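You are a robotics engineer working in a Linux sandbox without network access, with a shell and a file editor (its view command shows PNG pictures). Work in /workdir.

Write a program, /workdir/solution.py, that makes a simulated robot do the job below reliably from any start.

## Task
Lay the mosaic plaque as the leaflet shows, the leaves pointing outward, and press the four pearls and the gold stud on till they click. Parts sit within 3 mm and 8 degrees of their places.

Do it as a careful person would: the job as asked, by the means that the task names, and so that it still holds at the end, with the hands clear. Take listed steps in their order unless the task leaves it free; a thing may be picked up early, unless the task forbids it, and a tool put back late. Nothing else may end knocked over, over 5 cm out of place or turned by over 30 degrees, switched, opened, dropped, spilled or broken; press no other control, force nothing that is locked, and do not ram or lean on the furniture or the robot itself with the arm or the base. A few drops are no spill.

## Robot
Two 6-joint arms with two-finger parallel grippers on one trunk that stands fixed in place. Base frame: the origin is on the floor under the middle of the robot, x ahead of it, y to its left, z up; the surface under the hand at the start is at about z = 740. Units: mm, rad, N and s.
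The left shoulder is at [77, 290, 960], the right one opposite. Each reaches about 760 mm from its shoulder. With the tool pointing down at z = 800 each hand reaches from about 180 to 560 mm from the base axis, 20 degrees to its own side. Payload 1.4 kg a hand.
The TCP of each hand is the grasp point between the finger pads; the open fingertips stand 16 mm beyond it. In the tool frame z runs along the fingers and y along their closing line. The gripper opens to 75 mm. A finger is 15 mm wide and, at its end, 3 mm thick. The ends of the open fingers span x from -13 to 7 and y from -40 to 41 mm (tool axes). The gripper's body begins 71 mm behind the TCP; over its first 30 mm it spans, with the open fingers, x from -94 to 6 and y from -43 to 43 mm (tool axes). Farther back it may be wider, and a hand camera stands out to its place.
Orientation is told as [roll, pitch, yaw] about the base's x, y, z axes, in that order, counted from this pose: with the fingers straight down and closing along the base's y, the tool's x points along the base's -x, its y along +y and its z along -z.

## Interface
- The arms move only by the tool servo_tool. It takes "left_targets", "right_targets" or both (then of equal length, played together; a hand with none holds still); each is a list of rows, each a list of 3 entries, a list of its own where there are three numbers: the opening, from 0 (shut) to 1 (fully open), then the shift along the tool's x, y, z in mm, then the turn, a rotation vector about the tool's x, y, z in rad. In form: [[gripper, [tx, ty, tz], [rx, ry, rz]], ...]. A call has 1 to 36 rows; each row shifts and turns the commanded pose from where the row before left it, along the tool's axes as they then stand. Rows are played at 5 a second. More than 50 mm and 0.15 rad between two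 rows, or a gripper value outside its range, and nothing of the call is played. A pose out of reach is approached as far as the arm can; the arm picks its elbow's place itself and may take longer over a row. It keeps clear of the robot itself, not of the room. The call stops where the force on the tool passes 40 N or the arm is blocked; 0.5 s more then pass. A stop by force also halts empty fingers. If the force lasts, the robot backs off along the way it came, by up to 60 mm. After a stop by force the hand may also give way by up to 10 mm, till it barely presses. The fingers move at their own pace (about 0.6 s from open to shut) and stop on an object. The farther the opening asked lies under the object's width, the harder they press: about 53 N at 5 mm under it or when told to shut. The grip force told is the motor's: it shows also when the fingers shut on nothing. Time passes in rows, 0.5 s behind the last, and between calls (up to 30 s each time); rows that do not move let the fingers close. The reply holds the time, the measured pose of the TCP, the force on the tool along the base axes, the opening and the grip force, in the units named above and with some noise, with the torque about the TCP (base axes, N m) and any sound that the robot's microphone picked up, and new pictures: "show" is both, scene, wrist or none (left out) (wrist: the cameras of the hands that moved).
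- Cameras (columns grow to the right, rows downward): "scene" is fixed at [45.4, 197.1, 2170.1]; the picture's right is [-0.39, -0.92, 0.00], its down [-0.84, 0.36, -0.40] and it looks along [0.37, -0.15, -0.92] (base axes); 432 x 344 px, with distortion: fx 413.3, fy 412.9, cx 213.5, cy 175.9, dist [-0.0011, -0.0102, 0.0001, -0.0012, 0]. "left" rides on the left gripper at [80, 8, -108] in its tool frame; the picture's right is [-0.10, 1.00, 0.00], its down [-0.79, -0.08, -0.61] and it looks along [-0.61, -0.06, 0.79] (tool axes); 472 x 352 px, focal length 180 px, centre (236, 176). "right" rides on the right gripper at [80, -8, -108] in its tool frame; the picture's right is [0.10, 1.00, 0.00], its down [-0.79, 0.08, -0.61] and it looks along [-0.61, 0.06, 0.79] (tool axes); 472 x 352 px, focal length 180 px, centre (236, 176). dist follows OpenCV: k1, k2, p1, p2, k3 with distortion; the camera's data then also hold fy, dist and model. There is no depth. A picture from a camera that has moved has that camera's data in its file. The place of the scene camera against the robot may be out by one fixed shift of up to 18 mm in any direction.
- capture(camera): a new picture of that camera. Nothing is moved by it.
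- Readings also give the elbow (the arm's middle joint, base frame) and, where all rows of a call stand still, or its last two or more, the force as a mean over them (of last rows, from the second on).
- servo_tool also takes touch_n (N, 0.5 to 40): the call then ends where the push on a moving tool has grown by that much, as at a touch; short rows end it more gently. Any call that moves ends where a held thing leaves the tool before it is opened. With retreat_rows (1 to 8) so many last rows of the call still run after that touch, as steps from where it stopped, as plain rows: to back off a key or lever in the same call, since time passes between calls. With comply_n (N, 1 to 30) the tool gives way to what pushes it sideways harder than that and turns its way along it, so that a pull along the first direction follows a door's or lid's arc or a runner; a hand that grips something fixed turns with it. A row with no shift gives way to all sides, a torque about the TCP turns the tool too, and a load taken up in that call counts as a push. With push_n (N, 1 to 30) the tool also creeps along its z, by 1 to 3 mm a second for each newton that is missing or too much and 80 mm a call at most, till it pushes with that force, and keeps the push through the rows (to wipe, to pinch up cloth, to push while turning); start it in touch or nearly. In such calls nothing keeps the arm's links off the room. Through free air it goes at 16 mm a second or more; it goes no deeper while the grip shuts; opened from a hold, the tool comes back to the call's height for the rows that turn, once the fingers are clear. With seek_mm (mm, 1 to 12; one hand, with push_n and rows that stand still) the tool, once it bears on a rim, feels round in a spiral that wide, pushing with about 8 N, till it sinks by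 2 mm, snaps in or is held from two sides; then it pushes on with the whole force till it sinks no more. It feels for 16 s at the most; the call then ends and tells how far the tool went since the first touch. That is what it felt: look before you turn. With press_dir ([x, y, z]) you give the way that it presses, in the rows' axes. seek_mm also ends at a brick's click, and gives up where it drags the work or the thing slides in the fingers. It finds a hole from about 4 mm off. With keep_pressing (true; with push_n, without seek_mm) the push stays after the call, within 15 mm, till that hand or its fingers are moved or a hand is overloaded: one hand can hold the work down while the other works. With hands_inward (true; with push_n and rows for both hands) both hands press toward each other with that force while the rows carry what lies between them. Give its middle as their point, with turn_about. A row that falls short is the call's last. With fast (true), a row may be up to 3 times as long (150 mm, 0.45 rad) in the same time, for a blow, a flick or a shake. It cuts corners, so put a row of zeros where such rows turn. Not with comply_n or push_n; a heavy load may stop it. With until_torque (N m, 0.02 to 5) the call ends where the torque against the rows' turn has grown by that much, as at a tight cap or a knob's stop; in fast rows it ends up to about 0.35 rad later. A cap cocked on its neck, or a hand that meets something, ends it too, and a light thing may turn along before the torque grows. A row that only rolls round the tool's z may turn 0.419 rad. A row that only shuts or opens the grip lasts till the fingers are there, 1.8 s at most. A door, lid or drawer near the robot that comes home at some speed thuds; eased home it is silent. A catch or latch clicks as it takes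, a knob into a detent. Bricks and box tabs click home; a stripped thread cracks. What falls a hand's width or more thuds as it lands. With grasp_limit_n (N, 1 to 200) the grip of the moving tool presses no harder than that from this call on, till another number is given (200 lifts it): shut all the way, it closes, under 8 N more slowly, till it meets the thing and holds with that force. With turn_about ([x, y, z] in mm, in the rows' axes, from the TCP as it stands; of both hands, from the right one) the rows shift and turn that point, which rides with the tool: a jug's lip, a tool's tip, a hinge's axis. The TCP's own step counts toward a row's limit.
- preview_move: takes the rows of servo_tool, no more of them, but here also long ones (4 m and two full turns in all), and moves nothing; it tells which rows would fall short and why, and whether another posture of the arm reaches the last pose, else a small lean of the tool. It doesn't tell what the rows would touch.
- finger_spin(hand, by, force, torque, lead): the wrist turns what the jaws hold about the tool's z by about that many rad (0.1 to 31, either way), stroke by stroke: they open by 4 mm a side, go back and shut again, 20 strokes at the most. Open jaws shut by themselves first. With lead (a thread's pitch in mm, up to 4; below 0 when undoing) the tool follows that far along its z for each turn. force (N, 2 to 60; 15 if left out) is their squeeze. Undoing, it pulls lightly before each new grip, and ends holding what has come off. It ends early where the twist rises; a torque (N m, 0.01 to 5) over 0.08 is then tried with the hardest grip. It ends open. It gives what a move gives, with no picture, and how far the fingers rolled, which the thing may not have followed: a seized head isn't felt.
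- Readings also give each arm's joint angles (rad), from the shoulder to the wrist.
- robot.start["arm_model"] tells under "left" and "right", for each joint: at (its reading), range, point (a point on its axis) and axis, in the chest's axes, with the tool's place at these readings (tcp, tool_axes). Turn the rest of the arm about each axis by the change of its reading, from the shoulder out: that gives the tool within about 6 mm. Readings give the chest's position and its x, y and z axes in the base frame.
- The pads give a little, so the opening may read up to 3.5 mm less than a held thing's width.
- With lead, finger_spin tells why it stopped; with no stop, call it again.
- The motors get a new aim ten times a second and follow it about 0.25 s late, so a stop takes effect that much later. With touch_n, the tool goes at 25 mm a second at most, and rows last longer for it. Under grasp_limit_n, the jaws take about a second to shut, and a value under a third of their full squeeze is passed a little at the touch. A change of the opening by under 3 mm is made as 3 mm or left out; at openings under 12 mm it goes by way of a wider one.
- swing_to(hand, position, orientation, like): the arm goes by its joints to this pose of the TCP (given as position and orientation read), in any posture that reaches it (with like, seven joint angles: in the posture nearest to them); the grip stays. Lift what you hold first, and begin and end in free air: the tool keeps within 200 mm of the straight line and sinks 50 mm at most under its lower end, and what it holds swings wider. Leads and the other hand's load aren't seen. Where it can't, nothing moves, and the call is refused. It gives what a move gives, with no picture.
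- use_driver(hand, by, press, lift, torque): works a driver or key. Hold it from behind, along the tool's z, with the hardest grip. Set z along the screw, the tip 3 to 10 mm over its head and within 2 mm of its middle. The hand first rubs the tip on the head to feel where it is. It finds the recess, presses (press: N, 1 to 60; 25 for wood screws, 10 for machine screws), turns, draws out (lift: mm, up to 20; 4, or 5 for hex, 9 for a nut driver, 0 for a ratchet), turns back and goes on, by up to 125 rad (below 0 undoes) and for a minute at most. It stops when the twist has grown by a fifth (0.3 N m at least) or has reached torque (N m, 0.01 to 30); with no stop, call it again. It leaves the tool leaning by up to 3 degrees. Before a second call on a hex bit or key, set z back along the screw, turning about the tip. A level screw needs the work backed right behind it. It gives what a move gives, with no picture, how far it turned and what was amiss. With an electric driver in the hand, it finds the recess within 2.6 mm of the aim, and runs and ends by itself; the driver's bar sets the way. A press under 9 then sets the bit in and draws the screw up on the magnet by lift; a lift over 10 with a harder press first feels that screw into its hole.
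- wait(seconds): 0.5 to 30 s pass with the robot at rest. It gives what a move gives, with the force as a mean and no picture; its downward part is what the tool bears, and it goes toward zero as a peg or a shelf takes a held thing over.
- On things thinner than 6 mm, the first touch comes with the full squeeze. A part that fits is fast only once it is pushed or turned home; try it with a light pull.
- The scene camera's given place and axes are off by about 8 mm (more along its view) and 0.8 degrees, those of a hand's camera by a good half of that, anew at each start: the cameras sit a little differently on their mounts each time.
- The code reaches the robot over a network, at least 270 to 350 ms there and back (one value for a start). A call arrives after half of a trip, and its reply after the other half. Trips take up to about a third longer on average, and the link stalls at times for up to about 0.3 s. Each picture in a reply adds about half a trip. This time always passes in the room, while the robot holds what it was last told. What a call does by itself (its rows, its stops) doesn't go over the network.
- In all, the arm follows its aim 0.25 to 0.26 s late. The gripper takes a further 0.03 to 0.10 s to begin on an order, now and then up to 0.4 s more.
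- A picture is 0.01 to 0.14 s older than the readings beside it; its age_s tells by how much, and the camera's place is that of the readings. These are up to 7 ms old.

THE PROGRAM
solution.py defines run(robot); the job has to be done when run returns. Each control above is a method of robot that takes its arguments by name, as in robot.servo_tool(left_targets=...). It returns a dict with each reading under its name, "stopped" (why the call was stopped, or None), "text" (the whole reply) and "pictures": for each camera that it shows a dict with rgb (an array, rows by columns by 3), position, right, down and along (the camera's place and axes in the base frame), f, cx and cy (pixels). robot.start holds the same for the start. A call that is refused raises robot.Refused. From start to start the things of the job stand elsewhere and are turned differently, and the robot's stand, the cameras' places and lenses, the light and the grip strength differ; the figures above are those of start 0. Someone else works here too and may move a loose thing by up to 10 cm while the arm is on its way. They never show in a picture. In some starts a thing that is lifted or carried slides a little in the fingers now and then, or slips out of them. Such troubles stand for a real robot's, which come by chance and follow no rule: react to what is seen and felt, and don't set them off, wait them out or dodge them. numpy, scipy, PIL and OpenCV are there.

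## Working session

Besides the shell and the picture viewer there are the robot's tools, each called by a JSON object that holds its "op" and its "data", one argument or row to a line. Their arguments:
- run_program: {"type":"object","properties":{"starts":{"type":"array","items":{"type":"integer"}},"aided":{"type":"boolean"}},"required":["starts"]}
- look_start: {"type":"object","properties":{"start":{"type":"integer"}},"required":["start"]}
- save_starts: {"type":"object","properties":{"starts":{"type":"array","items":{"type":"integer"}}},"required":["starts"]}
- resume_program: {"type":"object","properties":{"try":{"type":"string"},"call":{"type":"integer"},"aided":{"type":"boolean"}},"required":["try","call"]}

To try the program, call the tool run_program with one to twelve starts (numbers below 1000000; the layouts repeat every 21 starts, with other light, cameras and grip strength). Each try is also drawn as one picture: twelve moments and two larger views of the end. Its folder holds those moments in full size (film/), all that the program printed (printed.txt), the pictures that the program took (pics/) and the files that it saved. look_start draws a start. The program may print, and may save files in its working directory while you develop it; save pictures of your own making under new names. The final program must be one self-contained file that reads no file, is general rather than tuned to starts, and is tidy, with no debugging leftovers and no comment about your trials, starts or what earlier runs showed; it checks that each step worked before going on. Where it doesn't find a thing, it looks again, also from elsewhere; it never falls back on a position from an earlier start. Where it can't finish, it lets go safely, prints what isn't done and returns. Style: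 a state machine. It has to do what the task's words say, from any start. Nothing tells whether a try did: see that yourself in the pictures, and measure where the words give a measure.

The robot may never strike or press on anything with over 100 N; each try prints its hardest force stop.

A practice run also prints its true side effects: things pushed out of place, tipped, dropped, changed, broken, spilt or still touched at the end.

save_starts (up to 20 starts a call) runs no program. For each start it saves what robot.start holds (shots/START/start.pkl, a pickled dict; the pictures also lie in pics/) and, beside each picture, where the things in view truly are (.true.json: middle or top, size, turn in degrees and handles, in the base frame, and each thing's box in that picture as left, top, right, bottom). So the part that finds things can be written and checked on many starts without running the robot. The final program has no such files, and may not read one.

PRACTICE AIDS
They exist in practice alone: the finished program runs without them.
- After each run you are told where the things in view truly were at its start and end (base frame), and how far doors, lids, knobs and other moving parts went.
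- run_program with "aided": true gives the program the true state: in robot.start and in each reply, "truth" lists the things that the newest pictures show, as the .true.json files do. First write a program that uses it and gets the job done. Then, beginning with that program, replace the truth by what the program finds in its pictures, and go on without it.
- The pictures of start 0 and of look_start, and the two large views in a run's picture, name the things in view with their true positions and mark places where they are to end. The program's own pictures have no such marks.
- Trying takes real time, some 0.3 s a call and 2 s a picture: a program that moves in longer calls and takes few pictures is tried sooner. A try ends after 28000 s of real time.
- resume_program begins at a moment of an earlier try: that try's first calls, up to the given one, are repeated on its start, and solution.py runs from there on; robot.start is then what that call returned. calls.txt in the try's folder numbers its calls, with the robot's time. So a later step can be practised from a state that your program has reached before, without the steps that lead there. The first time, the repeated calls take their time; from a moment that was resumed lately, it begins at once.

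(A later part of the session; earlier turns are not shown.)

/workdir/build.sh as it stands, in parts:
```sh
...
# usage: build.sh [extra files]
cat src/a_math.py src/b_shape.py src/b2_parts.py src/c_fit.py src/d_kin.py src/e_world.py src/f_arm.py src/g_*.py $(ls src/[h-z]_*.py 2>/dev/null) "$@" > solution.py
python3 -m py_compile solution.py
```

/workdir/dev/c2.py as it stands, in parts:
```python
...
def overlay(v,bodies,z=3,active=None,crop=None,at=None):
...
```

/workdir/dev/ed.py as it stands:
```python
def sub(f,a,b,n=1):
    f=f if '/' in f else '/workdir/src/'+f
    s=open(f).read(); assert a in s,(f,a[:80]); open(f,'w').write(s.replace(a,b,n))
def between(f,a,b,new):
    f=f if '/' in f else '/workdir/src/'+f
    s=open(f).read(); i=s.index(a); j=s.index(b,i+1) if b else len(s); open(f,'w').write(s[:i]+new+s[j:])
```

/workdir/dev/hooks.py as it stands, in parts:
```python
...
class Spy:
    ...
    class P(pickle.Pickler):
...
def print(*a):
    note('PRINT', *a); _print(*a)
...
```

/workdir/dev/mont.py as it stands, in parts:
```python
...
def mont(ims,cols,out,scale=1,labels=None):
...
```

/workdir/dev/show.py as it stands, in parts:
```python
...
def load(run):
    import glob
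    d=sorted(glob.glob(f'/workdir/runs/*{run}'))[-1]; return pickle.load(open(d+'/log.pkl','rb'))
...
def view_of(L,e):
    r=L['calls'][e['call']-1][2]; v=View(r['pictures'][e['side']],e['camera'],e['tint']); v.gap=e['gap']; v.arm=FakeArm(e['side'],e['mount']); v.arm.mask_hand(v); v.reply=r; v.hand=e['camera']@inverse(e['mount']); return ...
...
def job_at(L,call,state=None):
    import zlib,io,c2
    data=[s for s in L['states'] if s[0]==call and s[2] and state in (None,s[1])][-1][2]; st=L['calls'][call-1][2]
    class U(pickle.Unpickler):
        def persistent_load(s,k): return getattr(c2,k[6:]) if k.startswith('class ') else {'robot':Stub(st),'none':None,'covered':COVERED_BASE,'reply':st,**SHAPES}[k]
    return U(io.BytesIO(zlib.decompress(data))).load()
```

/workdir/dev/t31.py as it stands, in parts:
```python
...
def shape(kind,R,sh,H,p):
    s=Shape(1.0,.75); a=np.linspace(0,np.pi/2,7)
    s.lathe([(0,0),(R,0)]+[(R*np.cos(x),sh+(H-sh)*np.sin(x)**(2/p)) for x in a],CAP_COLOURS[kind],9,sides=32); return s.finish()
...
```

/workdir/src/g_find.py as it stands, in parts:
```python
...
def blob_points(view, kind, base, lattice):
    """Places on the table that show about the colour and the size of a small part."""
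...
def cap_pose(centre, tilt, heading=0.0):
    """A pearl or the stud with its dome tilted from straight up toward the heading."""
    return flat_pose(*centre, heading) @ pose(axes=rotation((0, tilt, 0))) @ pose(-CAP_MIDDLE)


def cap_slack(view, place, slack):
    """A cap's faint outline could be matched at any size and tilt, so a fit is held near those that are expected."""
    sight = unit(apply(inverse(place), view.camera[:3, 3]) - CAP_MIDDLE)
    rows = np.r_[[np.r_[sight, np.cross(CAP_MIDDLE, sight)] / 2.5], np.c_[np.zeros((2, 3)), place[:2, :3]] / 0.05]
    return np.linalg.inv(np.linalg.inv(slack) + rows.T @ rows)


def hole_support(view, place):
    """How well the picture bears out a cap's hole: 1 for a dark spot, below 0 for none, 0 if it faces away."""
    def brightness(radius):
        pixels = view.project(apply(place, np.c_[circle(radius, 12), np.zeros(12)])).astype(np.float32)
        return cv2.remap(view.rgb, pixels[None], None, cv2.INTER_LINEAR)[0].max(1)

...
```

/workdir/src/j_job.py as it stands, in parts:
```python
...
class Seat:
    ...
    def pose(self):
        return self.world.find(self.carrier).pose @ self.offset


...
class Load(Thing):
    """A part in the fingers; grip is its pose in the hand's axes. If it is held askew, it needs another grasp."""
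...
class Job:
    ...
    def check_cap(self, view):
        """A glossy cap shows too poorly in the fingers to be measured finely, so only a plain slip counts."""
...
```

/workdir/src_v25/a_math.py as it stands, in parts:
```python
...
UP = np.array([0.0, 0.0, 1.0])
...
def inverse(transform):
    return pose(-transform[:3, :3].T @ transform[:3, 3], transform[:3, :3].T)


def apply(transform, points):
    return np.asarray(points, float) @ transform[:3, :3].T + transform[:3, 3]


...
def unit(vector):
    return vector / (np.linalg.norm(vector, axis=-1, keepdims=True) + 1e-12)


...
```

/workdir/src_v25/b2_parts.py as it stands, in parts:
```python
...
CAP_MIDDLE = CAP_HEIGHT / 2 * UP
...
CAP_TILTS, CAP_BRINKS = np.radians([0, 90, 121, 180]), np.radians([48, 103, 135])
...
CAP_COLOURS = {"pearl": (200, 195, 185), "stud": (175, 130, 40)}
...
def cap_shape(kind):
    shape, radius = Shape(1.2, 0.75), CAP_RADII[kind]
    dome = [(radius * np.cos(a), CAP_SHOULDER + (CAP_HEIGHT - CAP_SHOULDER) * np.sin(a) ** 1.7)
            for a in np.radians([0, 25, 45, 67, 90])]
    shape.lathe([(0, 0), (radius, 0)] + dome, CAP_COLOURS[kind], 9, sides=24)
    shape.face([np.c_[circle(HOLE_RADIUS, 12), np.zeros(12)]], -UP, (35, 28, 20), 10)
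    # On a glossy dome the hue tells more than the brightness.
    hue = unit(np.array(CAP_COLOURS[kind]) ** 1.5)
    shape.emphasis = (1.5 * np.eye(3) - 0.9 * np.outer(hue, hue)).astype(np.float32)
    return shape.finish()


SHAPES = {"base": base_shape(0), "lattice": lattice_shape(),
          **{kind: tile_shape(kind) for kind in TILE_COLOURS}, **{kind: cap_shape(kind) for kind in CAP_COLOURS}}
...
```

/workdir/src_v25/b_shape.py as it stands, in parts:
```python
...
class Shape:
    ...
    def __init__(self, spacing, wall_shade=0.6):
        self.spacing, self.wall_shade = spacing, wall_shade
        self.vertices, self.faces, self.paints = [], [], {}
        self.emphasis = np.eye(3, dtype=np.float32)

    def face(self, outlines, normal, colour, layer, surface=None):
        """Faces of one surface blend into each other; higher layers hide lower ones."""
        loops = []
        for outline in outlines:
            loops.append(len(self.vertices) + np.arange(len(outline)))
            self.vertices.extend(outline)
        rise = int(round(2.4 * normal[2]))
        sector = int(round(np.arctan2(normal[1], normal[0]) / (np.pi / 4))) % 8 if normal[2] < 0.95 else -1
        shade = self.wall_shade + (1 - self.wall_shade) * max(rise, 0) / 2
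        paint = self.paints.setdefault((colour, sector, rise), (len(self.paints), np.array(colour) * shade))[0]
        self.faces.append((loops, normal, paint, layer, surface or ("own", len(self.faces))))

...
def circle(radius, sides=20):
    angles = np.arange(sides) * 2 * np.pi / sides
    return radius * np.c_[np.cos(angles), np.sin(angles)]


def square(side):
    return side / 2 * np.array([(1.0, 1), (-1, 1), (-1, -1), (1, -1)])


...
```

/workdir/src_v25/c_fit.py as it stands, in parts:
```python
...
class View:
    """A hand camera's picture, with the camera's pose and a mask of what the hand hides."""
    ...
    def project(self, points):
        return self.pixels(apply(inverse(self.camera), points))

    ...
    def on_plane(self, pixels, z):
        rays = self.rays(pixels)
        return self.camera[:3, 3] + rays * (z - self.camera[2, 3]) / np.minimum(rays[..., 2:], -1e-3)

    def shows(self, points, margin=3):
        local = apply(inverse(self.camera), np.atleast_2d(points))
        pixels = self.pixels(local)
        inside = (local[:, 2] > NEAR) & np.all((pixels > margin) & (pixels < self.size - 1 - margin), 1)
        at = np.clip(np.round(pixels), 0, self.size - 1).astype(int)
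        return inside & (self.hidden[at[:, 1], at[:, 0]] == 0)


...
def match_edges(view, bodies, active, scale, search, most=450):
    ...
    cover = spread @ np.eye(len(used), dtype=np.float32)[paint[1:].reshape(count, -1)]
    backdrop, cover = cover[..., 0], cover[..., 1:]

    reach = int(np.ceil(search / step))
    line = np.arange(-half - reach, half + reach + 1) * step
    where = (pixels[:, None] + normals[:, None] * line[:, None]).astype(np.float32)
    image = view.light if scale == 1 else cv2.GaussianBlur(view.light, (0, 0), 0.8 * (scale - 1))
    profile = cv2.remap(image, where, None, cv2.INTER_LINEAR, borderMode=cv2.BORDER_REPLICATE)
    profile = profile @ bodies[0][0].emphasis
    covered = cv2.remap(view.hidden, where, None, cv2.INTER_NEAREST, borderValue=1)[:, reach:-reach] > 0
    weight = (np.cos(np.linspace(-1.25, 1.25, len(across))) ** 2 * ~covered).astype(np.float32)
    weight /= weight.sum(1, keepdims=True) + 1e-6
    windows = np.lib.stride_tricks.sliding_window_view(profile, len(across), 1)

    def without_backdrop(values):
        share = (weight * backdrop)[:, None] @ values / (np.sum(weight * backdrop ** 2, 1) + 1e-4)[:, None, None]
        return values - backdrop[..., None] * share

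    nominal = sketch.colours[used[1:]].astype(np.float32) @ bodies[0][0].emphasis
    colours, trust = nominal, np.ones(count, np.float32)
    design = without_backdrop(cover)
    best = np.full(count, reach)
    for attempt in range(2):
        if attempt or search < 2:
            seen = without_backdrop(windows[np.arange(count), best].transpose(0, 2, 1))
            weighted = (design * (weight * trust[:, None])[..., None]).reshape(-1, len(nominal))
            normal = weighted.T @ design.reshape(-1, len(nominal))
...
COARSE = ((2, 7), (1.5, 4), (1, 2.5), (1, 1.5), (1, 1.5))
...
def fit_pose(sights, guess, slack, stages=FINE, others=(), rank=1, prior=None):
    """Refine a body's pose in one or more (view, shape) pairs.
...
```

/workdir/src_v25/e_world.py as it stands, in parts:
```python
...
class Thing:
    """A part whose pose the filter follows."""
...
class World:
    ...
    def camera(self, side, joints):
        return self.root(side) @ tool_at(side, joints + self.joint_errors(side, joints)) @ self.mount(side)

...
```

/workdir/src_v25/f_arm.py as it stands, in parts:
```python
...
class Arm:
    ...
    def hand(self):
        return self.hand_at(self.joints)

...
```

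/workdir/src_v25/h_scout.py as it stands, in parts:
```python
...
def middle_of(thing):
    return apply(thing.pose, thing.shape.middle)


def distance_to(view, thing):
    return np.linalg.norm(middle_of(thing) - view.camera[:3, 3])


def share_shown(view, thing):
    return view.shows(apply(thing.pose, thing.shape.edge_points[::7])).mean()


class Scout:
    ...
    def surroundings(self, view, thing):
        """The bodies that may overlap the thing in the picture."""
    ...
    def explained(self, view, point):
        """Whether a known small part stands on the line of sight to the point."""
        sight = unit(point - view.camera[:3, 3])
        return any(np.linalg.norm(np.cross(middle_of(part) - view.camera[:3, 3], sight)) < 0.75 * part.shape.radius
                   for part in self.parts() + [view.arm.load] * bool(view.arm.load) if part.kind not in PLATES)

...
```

```bash
cd /workdir/dev; cat > t86.py <<'E'
# episodes of loose pearls on the table: triangulate from blobs between a let-go and the next grasp
from show import *
out=[]
for run in ('026_start14','026_start22','026_start2','026_start9','025_start36','026_start0','026_start5','026_start7','026_start18','025_start29'):
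    L=load(run); V=[e for e in L['views'] if e['state']!='calibrate' and not e['load']]
    last=max(s[0] for s,n in zip(L['states'],[n for n in L['notes'] if ' > ' in n]) if 'pearl' in n)
    rays=[]
    for e in V:
        if e['call']>last: break
        v=view_of(L,e); B=[P for k,P,_ in e['parts'] if k=='base'][0]
        for p in blob_points(v,'pearl',None,None):
            q=v.on_plane(v.project(p),748)
            if np.linalg.norm(q-v.camera[:3,3])<270 and np.abs(apply(inverse(B),q)[:2]).max()>125 and q[0]<560 and q[0]>230: rays.append((e['call'],q))
    used=np.zeros(len(rays),bool); Q=np.array([r[1] for r in rays]); C=np.array([r[0] for r in rays])
    while (~used).any():
        N=(np.linalg.norm(Q[:,None]-Q,axis=2)<7)&~used&~used[:,None]; i=N.sum(1).argmax()
        if N[i].sum()<2: break
        used|=N[i]; c=np.median(Q[N[i]],0)
        if c[1]<300 or c[0]<380: out.append((run,c,sorted(set(C[N[i]])))); print(run,c.round(),[int(x) for x in out[-1][2]][:30])
pickle.dump(out,open('/tmp/eps.pkl','wb'))
E
python3 t86.py
```

```text
026_start14 [351. -98. 748.] [178, 180, 181, 182, 191, 196, 202, 205, 207, 210, 216, 220, 229, 238, 240, 241, 244, 246, 248, 253, 256, 258, 260, 262, 263, 264, 265, 267, 268, 271]
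026_start14 [377. 348. 748.] [46, 47, 55, 65, 66, 87, 88, 95, 96, 97, 98, 99, 100, 101]
026_start14 [339. 182. 748.] [109, 110, 111, 113, 115, 119, 122, 129, 131, 149, 151, 154, 156, 157]
026_start14 [452. 261. 748.] [28, 37, 38, 45, 46, 47, 54, 55, 56, 64, 65, 66]
026_start14 [ 378. -292.  748.] [196, 211, 216, 228, 269, 272, 280, 307, 309, 321]
026_start14 [ 324. -170.  748.] [180, 181, 191, 210, 220, 238, 264, 276]
026_start14 [385. 251. 748.] [46, 47, 65, 66, 218]
026_start14 [ 525. -214.  748.] [226, 234, 266, 272, 309]
026_start14 [298.  92. 748.] [129, 131, 133, 134]
026_start14 [ 406. -361.  748.] [211, 228, 234, 280]
026_start14 [ 397. -346.  748.] [228, 270, 280, 294]
026_start14 [ 464. -138.  748.] [244, 268, 307, 309]
026_start14 [ 399. -377.  748.] [228, 280, 290, 321]
026_start14 [341. 293. 748.] [99, 101, 185]
026_start14 [237. 103. 748.] [110, 198]
026_start14 [323. 343. 748.] [120, 194]
026_start14 [330. 275. 748.] [122, 185]
026_start14 [276. 217. 748.] [187, 223]
026_start14 [413. 214. 748.] [214, 218]
026_start14 [ 533. -343.  748.] [228, 285]
026_start14 [ 527. -223.  748.] [240, 307]
026_start14 [ 452. -149.  748.] [307, 309]
026_start22 [296.  96. 748.] [184, 186, 189, 191, 192, 194, 199, 201, 202, 203, 239, 241, 244, 246, 248, 250, 260, 262, 266, 271, 272, 304, 308, 309, 311, 312, 314, 317, 319, 322]
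026_start22 [410. 216. 748.] [56, 57, 58, 59, 60, 68, 69, 70, 80, 90, 91, 99, 100, 101, 102, 104, 105, 106, 107, 108]
026_start22 [451. 233. 748.] [36, 37, 44, 45, 47, 48, 49, 56, 57, 59, 60, 61, 68, 69, 70, 80, 81, 90, 91]
026_start22 [307.  93. 748.] [112, 113, 114, 115, 116, 118, 120, 123, 156, 159, 161, 162, 163]
026_start22 [457. 298. 748.] [36, 37, 44, 45, 47, 48, 49]
026_start22 [ 405. -309.  748.] [135, 154, 254, 325, 337]
026_start22 [ 516. -160.  748.] [134, 149, 264, 316]
026_start22 [273. -47. 748.] [296, 297, 298, 299]
026_start22 [ 255. -218.  748.] [135, 325]
026_start22 [ 521. -232.  748.] [140, 337]
026_start22 [286.  -7. 748.] [297, 298]
026_start22 [244. -35. 748.] [298, 299]
026_start2 [360. 342. 748.] [53, 54, 63, 64, 73, 74, 75, 76, 78, 79, 80, 81, 82, 84, 86, 87, 88, 89, 91, 92, 93, 94, 95, 97, 98, 99, 100, 101, 103, 104]
026_start2 [295. -46. 748.] [136, 139, 140]
026_start9 [452. 258. 748.] [36, 37, 38, 46, 47, 64, 65, 66, 75, 76]
026_start9 [347. 198. 748.] [64, 74, 75, 76, 87, 88]
026_start9 [467. 165. 748.] [36, 37, 38]
026_start9 [366. 174. 748.] [95, 99, 100]
026_start9 [451. 161. 748.] [28, 29]
026_start9 [461. 177. 748.] [65, 66]
025_start36 [401. 234. 748.] [35, 36, 45, 46, 47, 62, 63, 73, 85, 86]
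025_start36 [415. 267. 748.] [35, 36, 45, 46, 47]
025_start36 [299.  52. 748.] [61, 73, 75, 76]
025_start36 [407. 148. 748.] [28, 29]
025_start36 [420. 159. 748.] [35, 36]
026_start0 [413. 244. 748.] [35, 36, 43, 44, 52, 53, 54, 61, 62, 63, 64]
026_start0 [466. 258. 748.] [35, 36, 43, 44, 52, 53, 54, 61, 62, 72, 73]
026_start0 [449. 201. 748.] [52, 53, 62, 72, 73]
026_start0 [464. 236. 748.] [84, 85, 86]
026_start5 [376. 119. 748.] [45, 46, 56, 57, 67, 68, 75, 77, 78, 86, 89, 90]
026_start5 [419. 208. 748.] [46, 47, 56, 57, 77, 78]
026_start5 [419. 263. 748.] [46, 47, 56, 57]
026_start5 [392. 219. 748.] [38, 39, 40]
026_start5 [408. 205. 748.] [28, 29]
026_start7 [458. 244. 748.] [36, 37, 46, 54, 55, 56, 63, 64, 65]
026_start7 [431. 198. 748.] [36, 37]
026_start7 [ 307. -132.  748.] [73, 96]
026_start7 [ 304. -105.  748.] [95, 96]
026_start7 [ 314. -126.  748.] [104, 105]
026_start18 [526. 196. 748.] [60, 61, 62, 73, 74]
026_start18 [456. 241. 748.] [36, 57]
026_start18 [427. 221. 748.] [36, 37]
026_start18 [455. 229. 748.] [48, 49]
025_start29 [298.   6. 748.] [78, 79, 80, 82, 85, 89, 91, 93, 94, 95, 100, 102, 103, 104, 106, 107, 108]
025_start29 [367. 347. 748.] [47, 48, 56, 57, 64, 65, 66, 67, 68, 69, 71, 72, 73, 74]
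025_start29 [ 304. -148.  748.] [112, 115, 117, 119, 123, 124]
025_start29 [ 342. -251.  748.] [85, 91, 112, 117, 119]
025_start29 [256. -58. 748.] [124, 125]
```

```bash
cd /workdir/dev; cat > t87.py <<'E'
from show import *
EP=[('026_start14',(351,-98),178,322),('026_start14',(339,182),108,156),('026_start14',(298,92),129,133),('026_start14',(377,348),95,100),
('026_start22',(296,96),184,202),('026_start22',(296,96),239,271),('026_start22',(296,96),304,345),('026_start22',(307,93),112,162),('026_start22',(410,216),56,104),('026_start22',(273,-47),290,298),
('026_start2',(295,-46),130,140),('026_start9',(366,174),93,99),('025_start36',(299,52),61,75),('025_start29',(298,6),78,107),('025_start29',(304,-148),112,124)]
D=[];ims=[];lab=[];cache={}
for n,(run,c,a,b) in enumerate(EP):
    L=cache.get(run) or cache.setdefault(run,load(run)); q=np.r_[c,748.]; row=[]
    for e in L['views']:
        if a<=e['call']<=b and not e['load'] and e['state']!='grasp':
            v=view_of(L,e); d=np.linalg.norm(q-v.camera[:3,3])
            if d<270 and v.shows(q+np.c_[circle(11,8),np.zeros(8)]).all():
                B=[p for p in blob_points(v,'pearl',None,None) if np.linalg.norm(v.on_plane(v.project(p),748)-q)<10]
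                row.append((e['call'],v,B[0] if B else None,d))
    for r in row: r[1].reply=None
    D.append((q,row)); sel=[row[i] for i in np.unique(np.linspace(0,len(row)-1,9).astype(int))] if row else []
    for k in range(9):
        if k<len(sel): c,v,p,d=sel[k]; ims.append(overlay(v,[],d/48,crop=88,at=q)); lab.append('%d:%d'%(n,c))
        else: ims.append(np.zeros((88,88,3),np.uint8)); lab.append('')
    print(n,len(row),sum(r[2] is None for r in row),end='; ')
pickle.dump([(q,[(c,{k:x for k,x in v.__dict__.items() if k!='arm'},p,d) for c,v,p,d in row]) for q,row in D],open('/tmp/pearls.pkl','wb'))
mont(ims,18,'v/a.png',1,lab)
E
python3 t87.py
```

```text
0 39 0; 1 14 1; 2 3 0; 3 3 0; 4 9 0; 5 10 0; 6 18 0; 7 12 0; 8 10 0; 9 3 0; 10 2 0; 11 2 0; 12 3 0; 13 15 0; 14 6 0; 
```

View /workdir/v/a.png

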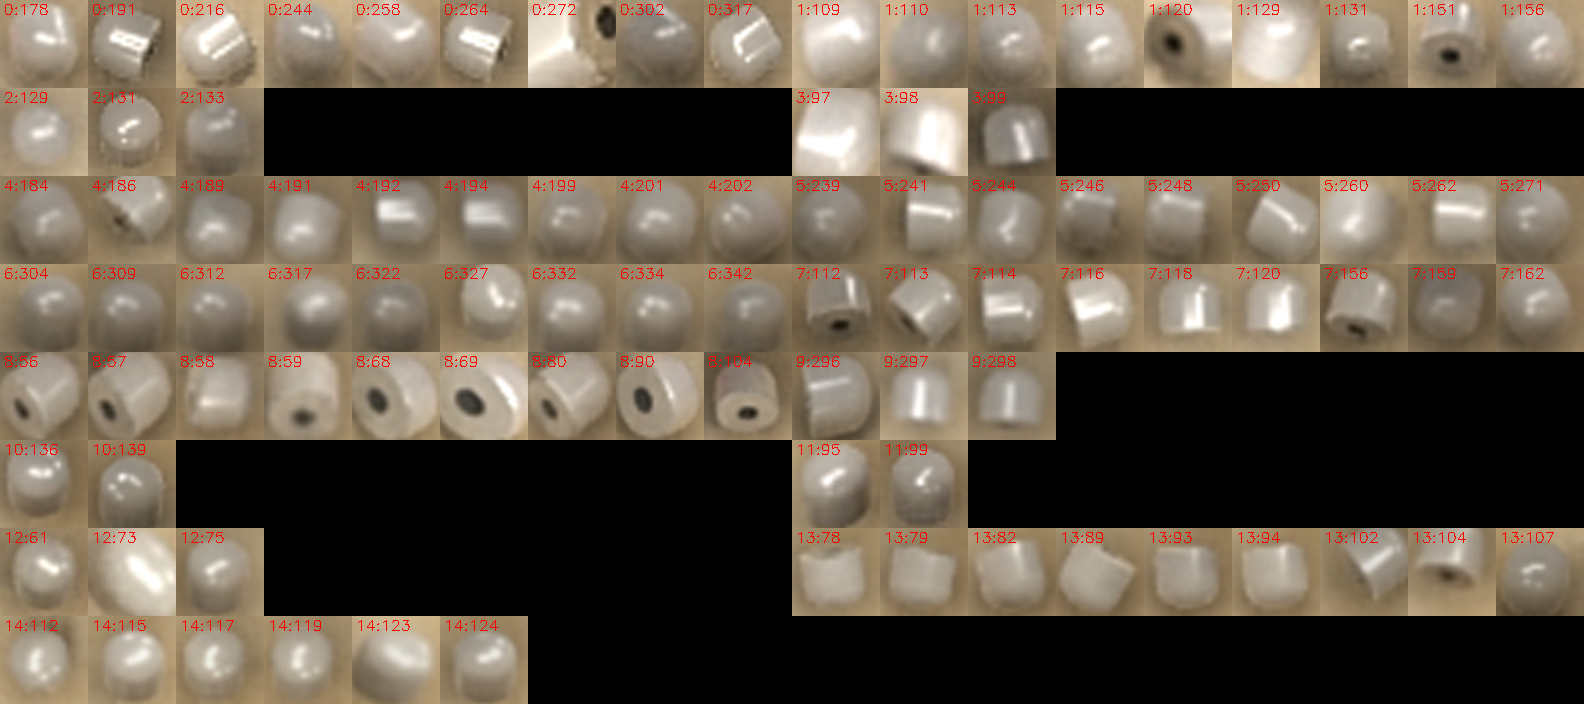

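```bash
cd /workdir/dev; cat > p1.py <<'E'
from ed import *
sub('b_shape.py','''        self.emphasis = np.eye(3, dtype=np.float32)
''','''        self.emphasis, self.gloss = np.eye(3, dtype=np.float32), 0.0
''')
sub('b_shape.py','''    def face(self, outlines''','''    def tones(self, light):
        """Colours as they are compared; on a glossy part the hue tells more than the brightness."""
        return light * (150 / (light.mean(-1, keepdims=True) + 10)) ** self.gloss @ self.emphasis

    def face(self, outlines''')
sub('c_fit.py','profile = profile @ bodies[0][0].emphasis','profile = bodies[0][0].tones(profile)')
sub('c_fit.py','nominal = sketch.colours[used[1:]].astype(np.float32) @ bodies[0][0].emphasis','nominal = bodies[0][0].tones(sketch.colours[used[1:]].astype(np.float32))')
E
python3 p1.py; cat > t88.py <<'E'
from show import *
D=pickle.load(open('/tmp/pearls.pkl','rb'))
def mk(d):
    v=View.__new__(View); v.__dict__.update(d); return v
HYP=[(t,h) for t in CAP_TILTS for h in (np.arange(10)*np.pi/5 if 0<t<np.pi else [0])]
def fits(v,p,kind='pearl'):
    def ff(g): return fit_pose([(v,SHAPES[kind])],g,cap_slack(v,g,np.diag(np.square([4,4,4,.25,.25,.01]))),COARSE[1:])
    first=ff(cap_pose(p,0)); c=apply(first.pose,CAP_MIDDLE-1.1*UP) if first.score>.45 else p
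    return first,[ff(cap_pose(c,t,h)@pose(1.1*UP)) for t,h in HYP]
def variant(g,a,b):
    S=SHAPES['pearl']; S.gloss=g; hue=unit(np.array(CAP_COLOURS['pearl'])**1.5); S.emphasis=(a*np.eye(3)-(a-b)*np.outer(hue,hue)).astype(np.float32)
    R=[]
    for n,(q,row) in enumerate(D):
        r=[]
        for c,d,p,dist in row[:16]:
            if p is None: continue
            v=mk(d); first,F=fits(v,p)
            r.append((c,dist,first.score,[f.score for f in F],[f.misfit for f in F],[hole_support(v,f.pose) for f in F],[f.pose for f in F],v.camera[:3,3]))
        R.append(r)
    return R
if __name__=='__main__':
    for a in sys.argv[1:]:
        t0=time.time(); pickle.dump(variant(*eval(a)),open('/tmp/var_%s.pkl'%a,'wb')); print(a,time.time()-t0)
E
cat > t89.py <<'E'
from show import *
UPR={2,6,10,11,12,14}
ref=None
for a in sys.argv[1:]:
    R=pickle.load(open('/tmp/var_%s.pkl'%a,'rb')); out=[]; S=[];ok=[];F=[];E=[];ok3=[]
    if ref is None: ref=[np.argmin(np.sum([np.array(x[4])-.25*np.array(x[5]) for x in r],0)) for r in R]; ref[:]=[0 if n in UPR else k for n,k in enumerate(ref)]; axes=[np.mean([x[6][k][:3,2] for x in r],0) for r,k in zip(R,ref)]; print([int(k) for k in ref])
    for n,r in enumerate(R):
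        Dd=np.array([np.array(x[4])-.25*np.array(x[5]) for x in r]); Dd[:,0]-=.03
        best=Dd.argmin(1); good=[r[i][6][k][:3,2]@unit(axes[n])>.85 for i,k in enumerate(best)]
        S+=[(r[i][3][k],n in UPR) for i,k in enumerate(best)]; ok+=[(g,n in UPR) for g in good]; F+=[x[2] for x in r]
        for i in range(len(r)-2):
            k=Dd[i:i+3].sum(0).argmin(); ok3.append((r[i+2][6][k][:3,2]@unit(axes[n])>.85,n in UPR))
        out.append('%d:%d'%(n,Dd.sum(0).argmin()))
    S=np.array(S);ok=np.array(ok);ok3=np.array(ok3)
    print(a,'first',np.percentile(F,[5,25,50]),'score up',np.percentile(S[S[:,1]>0,0],[5,25,50]),'lying',np.percentile(S[S[:,1]==0,0],[5,25,50]),'right up %.2f lying %.2f; by3 %.2f %.2f'%(ok[ok[:,1],0].mean(),ok[~ok[:,1],0].mean(),ok3[ok3[:,1],0].mean(),ok3[~ok3[:,1],0].mean()),' '.join(out))
E
(python3 t88.py 0.8,2,1 0,1.5,.6 &  python3 t88.py 0.5,2,.6 1,2.5,1; wait); python3 t89.py 0.8,2,1 0,1.5,.6 0.5,2,.6 1,2.5,1
```

```text
0.5,2,.6 43.396541595458984
1,2.5,1 41.858771085739136
0.8,2,1 42.300251960754395
0,1.5,.6 44.684338331222534
[5, 8, 0, 10, 9, 7, 0, 9, 19, 1, 0, 0, 0, 14, 0]
0.8,2,1 first [0.48 0.61 0.73] score up [0.67 0.8  0.86] lying [0.62 0.8  0.9 ] right up 1.00 lying 0.59; by3 1.00 0.73 0:5 1:8 2:0 3:10 4:0 5:7 6:0 7:9 8:19 9:1 10:0 11:0 12:0 13:14 14:0
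0,1.5,.6 first [0.29 0.45 0.59] score up [0.51 0.72 0.79] lying [0.53 0.64 0.74] right up 0.78 lying 0.49; by3 0.70 0.59 0:5 1:0 2:0 3:20 4:0 5:0 6:0 7:9 8:19 9:1 10:0 11:0 12:0 13:14 14:0
0.5,2,.6 first [0.44 0.6  0.71] score up [0.72 0.86 0.92] lying [0.57 0.71 0.86] right up 1.00 lying 0.60; by3 1.00 0.74 0:5 1:8 2:0 3:9 4:0 5:7 6:0 7:9 8:19 9:1 10:0 11:0 12:0 13:14 14:0
1,2.5,1 first [0.54 0.64 0.7 ] score up [0.65 0.71 0.77] lying [0.62 0.81 0.89] right up 0.81 lying 0.59; by3 1.00 0.73 0:5 1:8 2:0 3:9 4:0 5:7 6:0 7:8 8:19 9:1 10:0 11:0 12:0 13:14 14:0
```

```bash
cd /workdir/dev; (python3 t88.py 0.65,2,.8 &  python3 t88.py 0.65,3,.8; wait); python3 t89.py 0.8,2,1 0.65,2,.8 0.65,3,.8 | cut -c1-170; cat > t90.py <<'E'
from show import *
R=pickle.load(open('/tmp/var_%s.pkl'%sys.argv[1],'rb')); ref=[5, 8, 0, 10, 9, 7, 0, 9, 19, 1, 0, 0, 0, 14, 0]
A=[];B=[]
for r,k in zip(R,ref):
    for x in r:
        Dd=np.array(x[4])-.25*np.array(x[5]); P=x[6][k]; s=unit(x[7]-P[:3,3]); ang=np.degrees(np.arccos(s@P[:3,2]))
        if k: A.append((ang,Dd[0]-Dd[k],np.degrees(np.arcsin(s[2])),Dd[k]-Dd.min()))
        else: B.append((np.degrees(np.arcsin(s[2])),Dd[1:].min()-Dd[0]))
A=np.array(A);B=np.array(B)
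for a,b in ((0,45),(45,60),(60,75),(75,90),(90,105),(105,180)):
    x=A[(A[:,0]>=a)&(A[:,0]<b)]; print('lying: angle',a,b,len(x),'upright-true',np.percentile(x[:,1],[0,25,50,75]),'true-best',np.percentile(x[:,3],[50,75,100]))
for a,b in ((0,50),(50,65),(65,91)):
    x=B[(B[:,0]>=a)&(B[:,0]<b)]; print('upright: elev',a,b,len(x),np.percentile(x[:,1],[0,25,50,75]))
E
python3 t90.py 0.65,2,.8
```

```text
0.65,2,.8 39.24968934059143
0.65,3,.8 39.822524070739746
[5, 8, 0, 10, 9, 7, 0, 9, 19, 1, 0, 0, 0, 14, 0]
0.8,2,1 first [0.48 0.61 0.73] score up [0.67 0.8  0.86] lying [0.62 0.8  0.9 ] right up 1.00 lying 0.59; by3 1.00 0.73 0:5 1:8 2:0 3:10 4:0 5:7 6:0 7:9 8:19 9:1 10:0 11:
0.65,2,.8 first [0.47 0.62 0.73] score up [0.74 0.85 0.91] lying [0.61 0.76 0.87] right up 1.00 lying 0.57; by3 1.00 0.74 0:5 1:8 2:0 3:10 4:0 5:7 6:0 7:9 8:19 9:1 10:0 1
0.65,3,.8 first [0.54 0.65 0.75] score up [0.76 0.89 0.91] lying [0.65 0.79 0.9 ] right up 1.00 lying 0.58; by3 1.00 0.74 0:5 1:8 2:0 3:9 4:9 5:7 6:0 7:9 8:19 9:1 10:0 11
lying: angle 0 45 12 upright-true [-0.17 -0.09 -0.06 -0.05] true-best [0.09 0.13 0.17]
lying: angle 45 60 8 upright-true [-0.06 -0.05 -0.03 -0.01] true-best [0.05 0.06 0.13]
lying: angle 60 75 7 upright-true [-0.01 -0.    0.    0.03] true-best [0.   0.   0.01]
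lying: angle 75 90 15 upright-true [-0.04  0.03  0.12  0.16] true-best [0.   0.01 0.08]
lying: angle 90 105 25 upright-true [-0.13  0.02  0.1   0.19] true-best [0.   0.03 0.47]
lying: angle 105 180 24 upright-true [-0.29  0.26  0.32  0.36] true-best [0.   0.04 0.29]
upright: elev 0 50 18 [-0.02  0.05  0.07  0.08]
upright: elev 50 65 8 [0.03 0.04 0.06 0.08]
upright: elev 65 91 6 [0.04 0.07 0.09 0.11]
```

```bash
cd /workdir/dev; cat > t91.py <<'E'
# stud episodes: same statistics for gloss variants
from show import *
from t88 import fits,HYP
def P_at(L,c,k='stud'): return [P for e in L['views'] if e['call']==c for kk,P,f in e['parts'] if kk==k][0]
def flip(P): return cap_pose(apply(P,CAP_MIDDLE),np.pi/2,np.arctan2(-P[1,2],-P[0,2]))
def inv(P): return cap_pose(np.r_[apply(P,CAP_MIDDLE)[:2],747.6],np.pi)
A=load('024_start22');B=load('024_start33');C=load('025_start43');E=load('025_start24')
S=[(A,42,44,P_at(A,44)),(A,51,59,P_at(A,58)),(A,63,69,flip(P_at(A,68))),(A,74,97,inv(P_at(A,96))),(A,120,124,P_at(A,124)),(A,129,133,flip(P_at(A,132))),(A,153,188,inv(P_at(A,180))),
(B,52,61,inv(P_at(B,54))),(B,102,135,inv(P_at(B,128))),(B,203,211,inv(P_at(B,210))),(B,216,224,P_at(B,224)),(B,228,230,P_at(B,230)),(B,234,237,P_at(B,237)),
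(C,10,220,P_at(C,215)),(E,10,260,P_at(E,240)),(C,256,263,P_at(C,263)),(E,295,297,P_at(E,297)),(E,318,324,P_at(E,324)),(E,329,332,P_at(E,332))]
for n in ('21','28','30'):
    L=load('023_start'+n); e=[e for e in L['views'] if e['state']=='approach' and any(k=='stud' and f for k,P,f in e['parts'])][-1]
    S.append((L,10,e['call'],cap_pose(apply(P_at(L,e['call']),CAP_MIDDLE),0)))
for arg in sys.argv[1:]:
    g,a,b=eval(arg); Sh=SHAPES['stud']; Sh.gloss=g; hue=unit(np.array(CAP_COLOURS['stud'])**1.5); Sh.emphasis=(a*np.eye(3)-(a-b)*np.outer(hue,hue)).astype(np.float32)
    R=[]
    for L,c0,c1,P in S:
        r=[]; t=Thing('stud',P)
        for e in L['views']:
            if c0<=e['call']<=c1 and not e['load'] and e['state']!='grasp' and len(r)<8:
                v=view_of(L,e)
                if distance_to(v,t)>260 or share_shown(v,t)<.9: continue
                pts=[p for p in blob_points(v,'stud',None,None) if np.linalg.norm(np.cross(middle_of(t)-v.camera[:3,3],unit(p-v.camera[:3,3])))<9]
                if not pts: continue
                first,F=fits(v,pts[0],'stud')
                r.append((e['call'],0,first.score,[f.score for f in F],[f.misfit for f in F],[hole_support(v,f.pose) for f in F],[f.pose for f in F],v.camera[:3,3]))
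        R.append((r,P[:3,2]))
    pickle.dump(R,open('/tmp/stud_%s.pkl'%arg,'wb'))
E
cat > t92.py <<'E'
from show import *
import itertools
def report(name,R):
    for clip in (0.25,):
      for bias in (0,0.03):
        res={}
        for r,axis in R:
            if not r: continue
            Dd=np.array([np.array(x[4])-.25*np.array(x[5]) for x in r]); Dd=np.minimum(Dd-Dd.min(1,keepdims=True),clip); t=30*round(np.degrees(np.arccos(axis[2].clip(-1,1)))/30)
            for m in (1,3):
                ok=[]
                for I in itertools.combinations(range(len(r)),min(m,len(r))):
                    k=np.argmin(Dd[list(I)].sum(0)+bias*(np.arange(22)>0)); ok.append(r[I[-1]][6][k][:3,2]@axis>.88)
                res.setdefault((t,m),[]).append(np.mean(ok))
        sc=[max(x[3]) for r,_ in R for x in r]; fs=[x[2] for r,_ in R for x in r]
        print(name,clip,bias,' '.join('%d°x%d:%.2f'%(*k,np.mean(v)) for k,v in sorted(res.items())),'score',np.percentile(sc,[5,25,50]),'first',np.percentile(fs,[5,25]))
for f in sorted(glob.glob('/tmp/stud_*.pkl')): report(f[5:-4],pickle.load(open(f,'rb')))
ref=[5, 8, 0, 10, 9, 7, 0, 9, 19, 1, 0, 0, 0, 14, 0]
R0=pickle.load(open('/tmp/var_0.65,3,.8.pkl','rb')); axes=[unit(np.mean([x[6][k][:3,2] for x in r],0)) for r,k in zip(R0,ref)]
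for a in ('0,1.5,.6','0.65,2,.8','0.65,3,.8'): report('pearl'+a,list(zip(pickle.load(open('/tmp/var_%s.pkl'%a,'rb')),axes)))
E
(python3 t91.py 0,1.5,.6 0.3,2,.6 & python3 t91.py 0.65,2,.8 0.65,1.2,.6; wait); python3 t92.py
```

```text
stud_0,1.5,.6 0.25 0 0°x1:0.80 0°x3:1.00 90°x1:0.86 90°x3:0.83 120°x1:0.95 120°x3:1.00 180°x1:0.97 180°x3:1.00 score [0.87 0.97 1.  ] first [0.57 0.77]
stud_0,1.5,.6 0.25 0.03 0°x1:0.93 0°x3:1.00 90°x1:0.86 90°x3:0.83 120°x1:0.95 120°x3:1.00 180°x1:0.93 180°x3:1.00 score [0.87 0.97 1.  ] first [0.57 0.77]
stud_0.3,2,.6 0.25 0 0°x1:0.80 0°x3:1.00 90°x1:0.80 90°x3:0.83 120°x1:1.00 120°x3:1.00 180°x1:0.97 180°x3:1.00 score [0.91 0.98 1.  ] first [0.55 0.8 ]
stud_0.3,2,.6 0.25 0.03 0°x1:0.97 0°x3:1.00 90°x1:0.77 90°x3:0.83 120°x1:1.00 120°x3:1.00 180°x1:0.97 180°x3:1.00 score [0.91 0.98 1.  ] first [0.55 0.8 ]
stud_0.65,1.2,.6 0.25 0 0°x1:0.76 0°x3:0.97 90°x1:0.82 90°x3:0.83 120°x1:1.00 120°x3:1.00 180°x1:0.97 180°x3:1.00 score [0.91 0.98 1.  ] first [0.55 0.78]
stud_0.65,1.2,.6 0.25 0.03 0°x1:0.93 0°x3:0.98 90°x1:0.82 90°x3:0.83 120°x1:1.00 120°x3:1.00 180°x1:0.93 180°x3:1.00 score [0.91 0.98 1.  ] first [0.55 0.78]
stud_0.65,2,.8 0.25 0 0°x1:0.77 0°x3:0.95 90°x1:0.86 90°x3:0.83 120°x1:1.00 120°x3:1.00 180°x1:0.97 180°x3:1.00 score [0.92 0.98 1.  ] first [0.57 0.81]
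stud_0.65,2,.8 0.25 0.03 0°x1:0.93 0°x3:1.00 90°x1:0.86 90°x3:0.83 120°x1:1.00 120°x3:1.00 180°x1:0.93 180°x3:1.00 score [0.92 0.98 1.  ] first [0.57 0.81]
pearl0,1.5,.6 0.25 0 0°x1:0.86 0°x3:0.85 90°x1:0.48 90°x3:0.49 120°x1:0.62 120°x3:0.64 score [0.56 0.69 0.78] first [0.29 0.45]
pearl0,1.5,.6 0.25 0.03 0°x1:0.86 0°x3:0.87 90°x1:0.47 90°x3:0.49 120°x1:0.62 120°x3:0.64 score [0.56 0.69 0.78] first [0.29 0.45]
pearl0.65,2,.8 0.25 0 0°x1:0.97 0°x3:1.00 90°x1:0.64 90°x3:0.83 120°x1:0.72 120°x3:0.70 score [0.7  0.82 0.9 ] first [0.47 0.62]
pearl0.65,2,.8 0.25 0.03 0°x1:1.00 0°x3:1.00 90°x1:0.57 90°x3:0.81 120°x1:0.72 120°x3:0.70 score [0.7  0.82 0.9 ] first [0.47 0.62]
pearl0.65,3,.8 0.25 0 0°x1:0.90 0°x3:1.00 90°x1:0.60 90°x3:0.87 120°x1:0.80 120°x3:0.73 score [0.73 0.84 0.92] first [0.54 0.65]
pearl0.65,3,.8 0.25 0.03 0°x1:1.00 0°x3:1.00 90°x1:0.54 90°x3:0.85 120°x1:0.77 120°x3:0.72 score [0.73 0.84 0.92] first [0.54 0.65]
```

```bash
cd /workdir/dev; cat > p1.py <<'E'
from ed import *
sub('b2_parts.py','''    # On a glossy dome the hue tells more than the brightness.
    hue = unit(np.array(CAP_COLOURS[kind]) ** 1.5)
    shape.emphasis = (1.5 * np.eye(3) - 0.9 * np.outer(hue, hue)).astype(np.float32)
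''','''    hue = unit(np.array(CAP_COLOURS[kind]) ** 1.5)
    shape.gloss, shape.emphasis = 0.65, (2.5 * np.eye(3) - 1.7 * np.outer(hue, hue)).astype(np.float32)
''')
E
python3 p1.py; cat > t93.py <<'E'
# false positives, follow precision and false slips for cap tone variants
from show import *
def setv(g,a,b):
    for k in CAP_COLOURS:
        S=SHAPES[k]; S.gloss=g; hue=unit(np.array(CAP_COLOURS[k])**1.5); S.emphasis=(a*np.eye(3)-(a-b)*np.outer(hue,hue)).astype(np.float32)
runs=['025_start%d'%s for s in (25,31,32,34,38,40)]
LL=[load(r) for r in runs]
for arg in sys.argv[1:]:
    setv(*eval(arg)); TP={k:[] for k in CAP_COLOURS}; FP={k:[] for k in CAP_COLOURS}; ER={k:[] for k in CAP_COLOURS}; SL=[]; t0=time.time()
    for L in LL:
        j=job_at(L,[s[0] for s in L['states'] if s[1]=='choose'][1],'choose')
        truth={k:[] for k in CAP_COLOURS}; V=L['views']
        for e,n in zip(V,V[1:]):
            if n['load'] and not e['load'] and n['load'][0] in truth:
                v=view_of(L,e); k=n['load'][0]; truth[k].append((min((P for kk,P,_ in e['parts'] if kk==k),key=lambda P:np.linalg.norm(P[:3,3]-v.hand[:3,3])),e['call']))
        for e in V:
            v=view_of(L,e)
            if e['load'] and e['load'][0] in CAP_COLOURS:
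                k,g,taken=e['load']; j.arm=v.arm; v.arm.load=Load(k,g,15,False); j.scout.parts=lambda:[Thing(kk,P) for kk,P,_ in e['parts']]
                j.check_cap(v); SL.append(np.abs(v.arm.load.grip-g).max()>1e-6); continue
            if not 5<e['call']<62: continue
            v.arm.load=None; parts=[Thing(kk,P) for kk,P,_ in e['parts']]; j.scout.parts=lambda:parts
            base=next((t for t in parts if t.kind=='base'),None); lat=next((t for t in parts if t.kind=='lattice'),None)
            for k in CAP_COLOURS:
                for p in blob_points(v,k,base,lat):
                    if np.linalg.norm(p-v.camera[:3,3])>310: continue
                    s=unit(p-v.camera[:3,3]); near=[P for P,c in truth[k] if c>=e['call'] and np.linalg.norm(np.cross(apply(P,CAP_MIDDLE)-v.camera[:3,3],s))<12]
                    if not near and j.scout.explained(v,p): continue
                    g=cap_pose(p,0); f=fit_pose([(v,SHAPES[k])],g,cap_slack(v,g,np.diag(np.square([4,4,4,.25,.25,.01]))),COARSE[1:],[o for o in j.scout.surroundings(v,Thing(k,pose(p))) if o[0] is not SHAPES[k]])
                    if share_shown(v,Thing(k,f.pose))<.9: continue
                    if near:
                        TP[k].append(f.score); d=apply(f.pose,CAP_MIDDLE)-apply(near[0],CAP_MIDDLE)
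                        if e['call']>26: ER[k].append(apply(inverse(v.camera),apply(f.pose,CAP_MIDDLE))[:2]/apply(inverse(v.camera),apply(f.pose,CAP_MIDDLE))[2]*180-apply(inverse(v.camera),apply(near[0],CAP_MIDDLE))[:2]/apply(inverse(v.camera),apply(near[0],CAP_MIDDLE))[2]*180)
                    else: FP[k].append(f.score)
    for k in CAP_COLOURS: print(arg,k,'true n%d'%len(TP[k]),np.percentile(TP[k],[5,25,50]),'false n%d'%len(FP[k]),[int((np.array(FP[k])>t).sum()) for t in (.45,.6,.7,.8)],'px',np.median(ER[k],0),np.median(np.abs(ER[k]-np.median(ER[k],0)),0))
    print('slips',sum(SL),len(SL),'%.0fs'%(time.time()-t0))
E
(python3 t93.py 0,1.5,.6 0.65,2,.8 > /tmp/o1 & python3 t93.py 0.65,2.5,.8 0.4,2,.6 >/tmp/o2; wait); cat /tmp/o1 /tmp/o2
```

```text
0,1.5,.6 pearl true n146 [0.67 0.8  0.89] false n10 [3, 0, 0, 0] px [-0.07  0.21] [0.14 0.12]
0,1.5,.6 stud true n12 [0.53 0.88 0.95] false n3 [0, 0, 0, 0] px [ 2.01 -6.63] [0. 0.]
slips 0 121 21s
0.65,2,.8 pearl true n146 [0.76 0.89 0.98] false n9 [4, 0, 0, 0] px [-0.08  0.34] [0.16 0.12]
0.65,2,.8 stud true n12 [0.72 0.95 0.98] false n1 [0, 0, 0, 0] px [ 2.51 -6.53] [0. 0.]
slips 2 121 20s
0.65,2.5,.8 pearl true n146 [0.74 0.92 0.98] false n9 [3, 0, 0, 0] px [-0.08  0.37] [0.18 0.13]
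0.65,2.5,.8 stud true n12 [0.74 0.95 0.98] false n2 [0, 0, 0, 0] px [ 2.63 -6.4 ] [0. 0.]
slips 2 121 19s
0.4,2,.6 pearl true n146 [0.71 0.87 0.95] false n10 [3, 0, 0, 0] px [-0.08  0.3 ] [0.16 0.12]
0.4,2,.6 stud true n12 [0.73 0.95 0.98] false n1 [0, 0, 0, 0] px [ 2.41 -6.52] [0. 0.]
slips 3 121 21s
```

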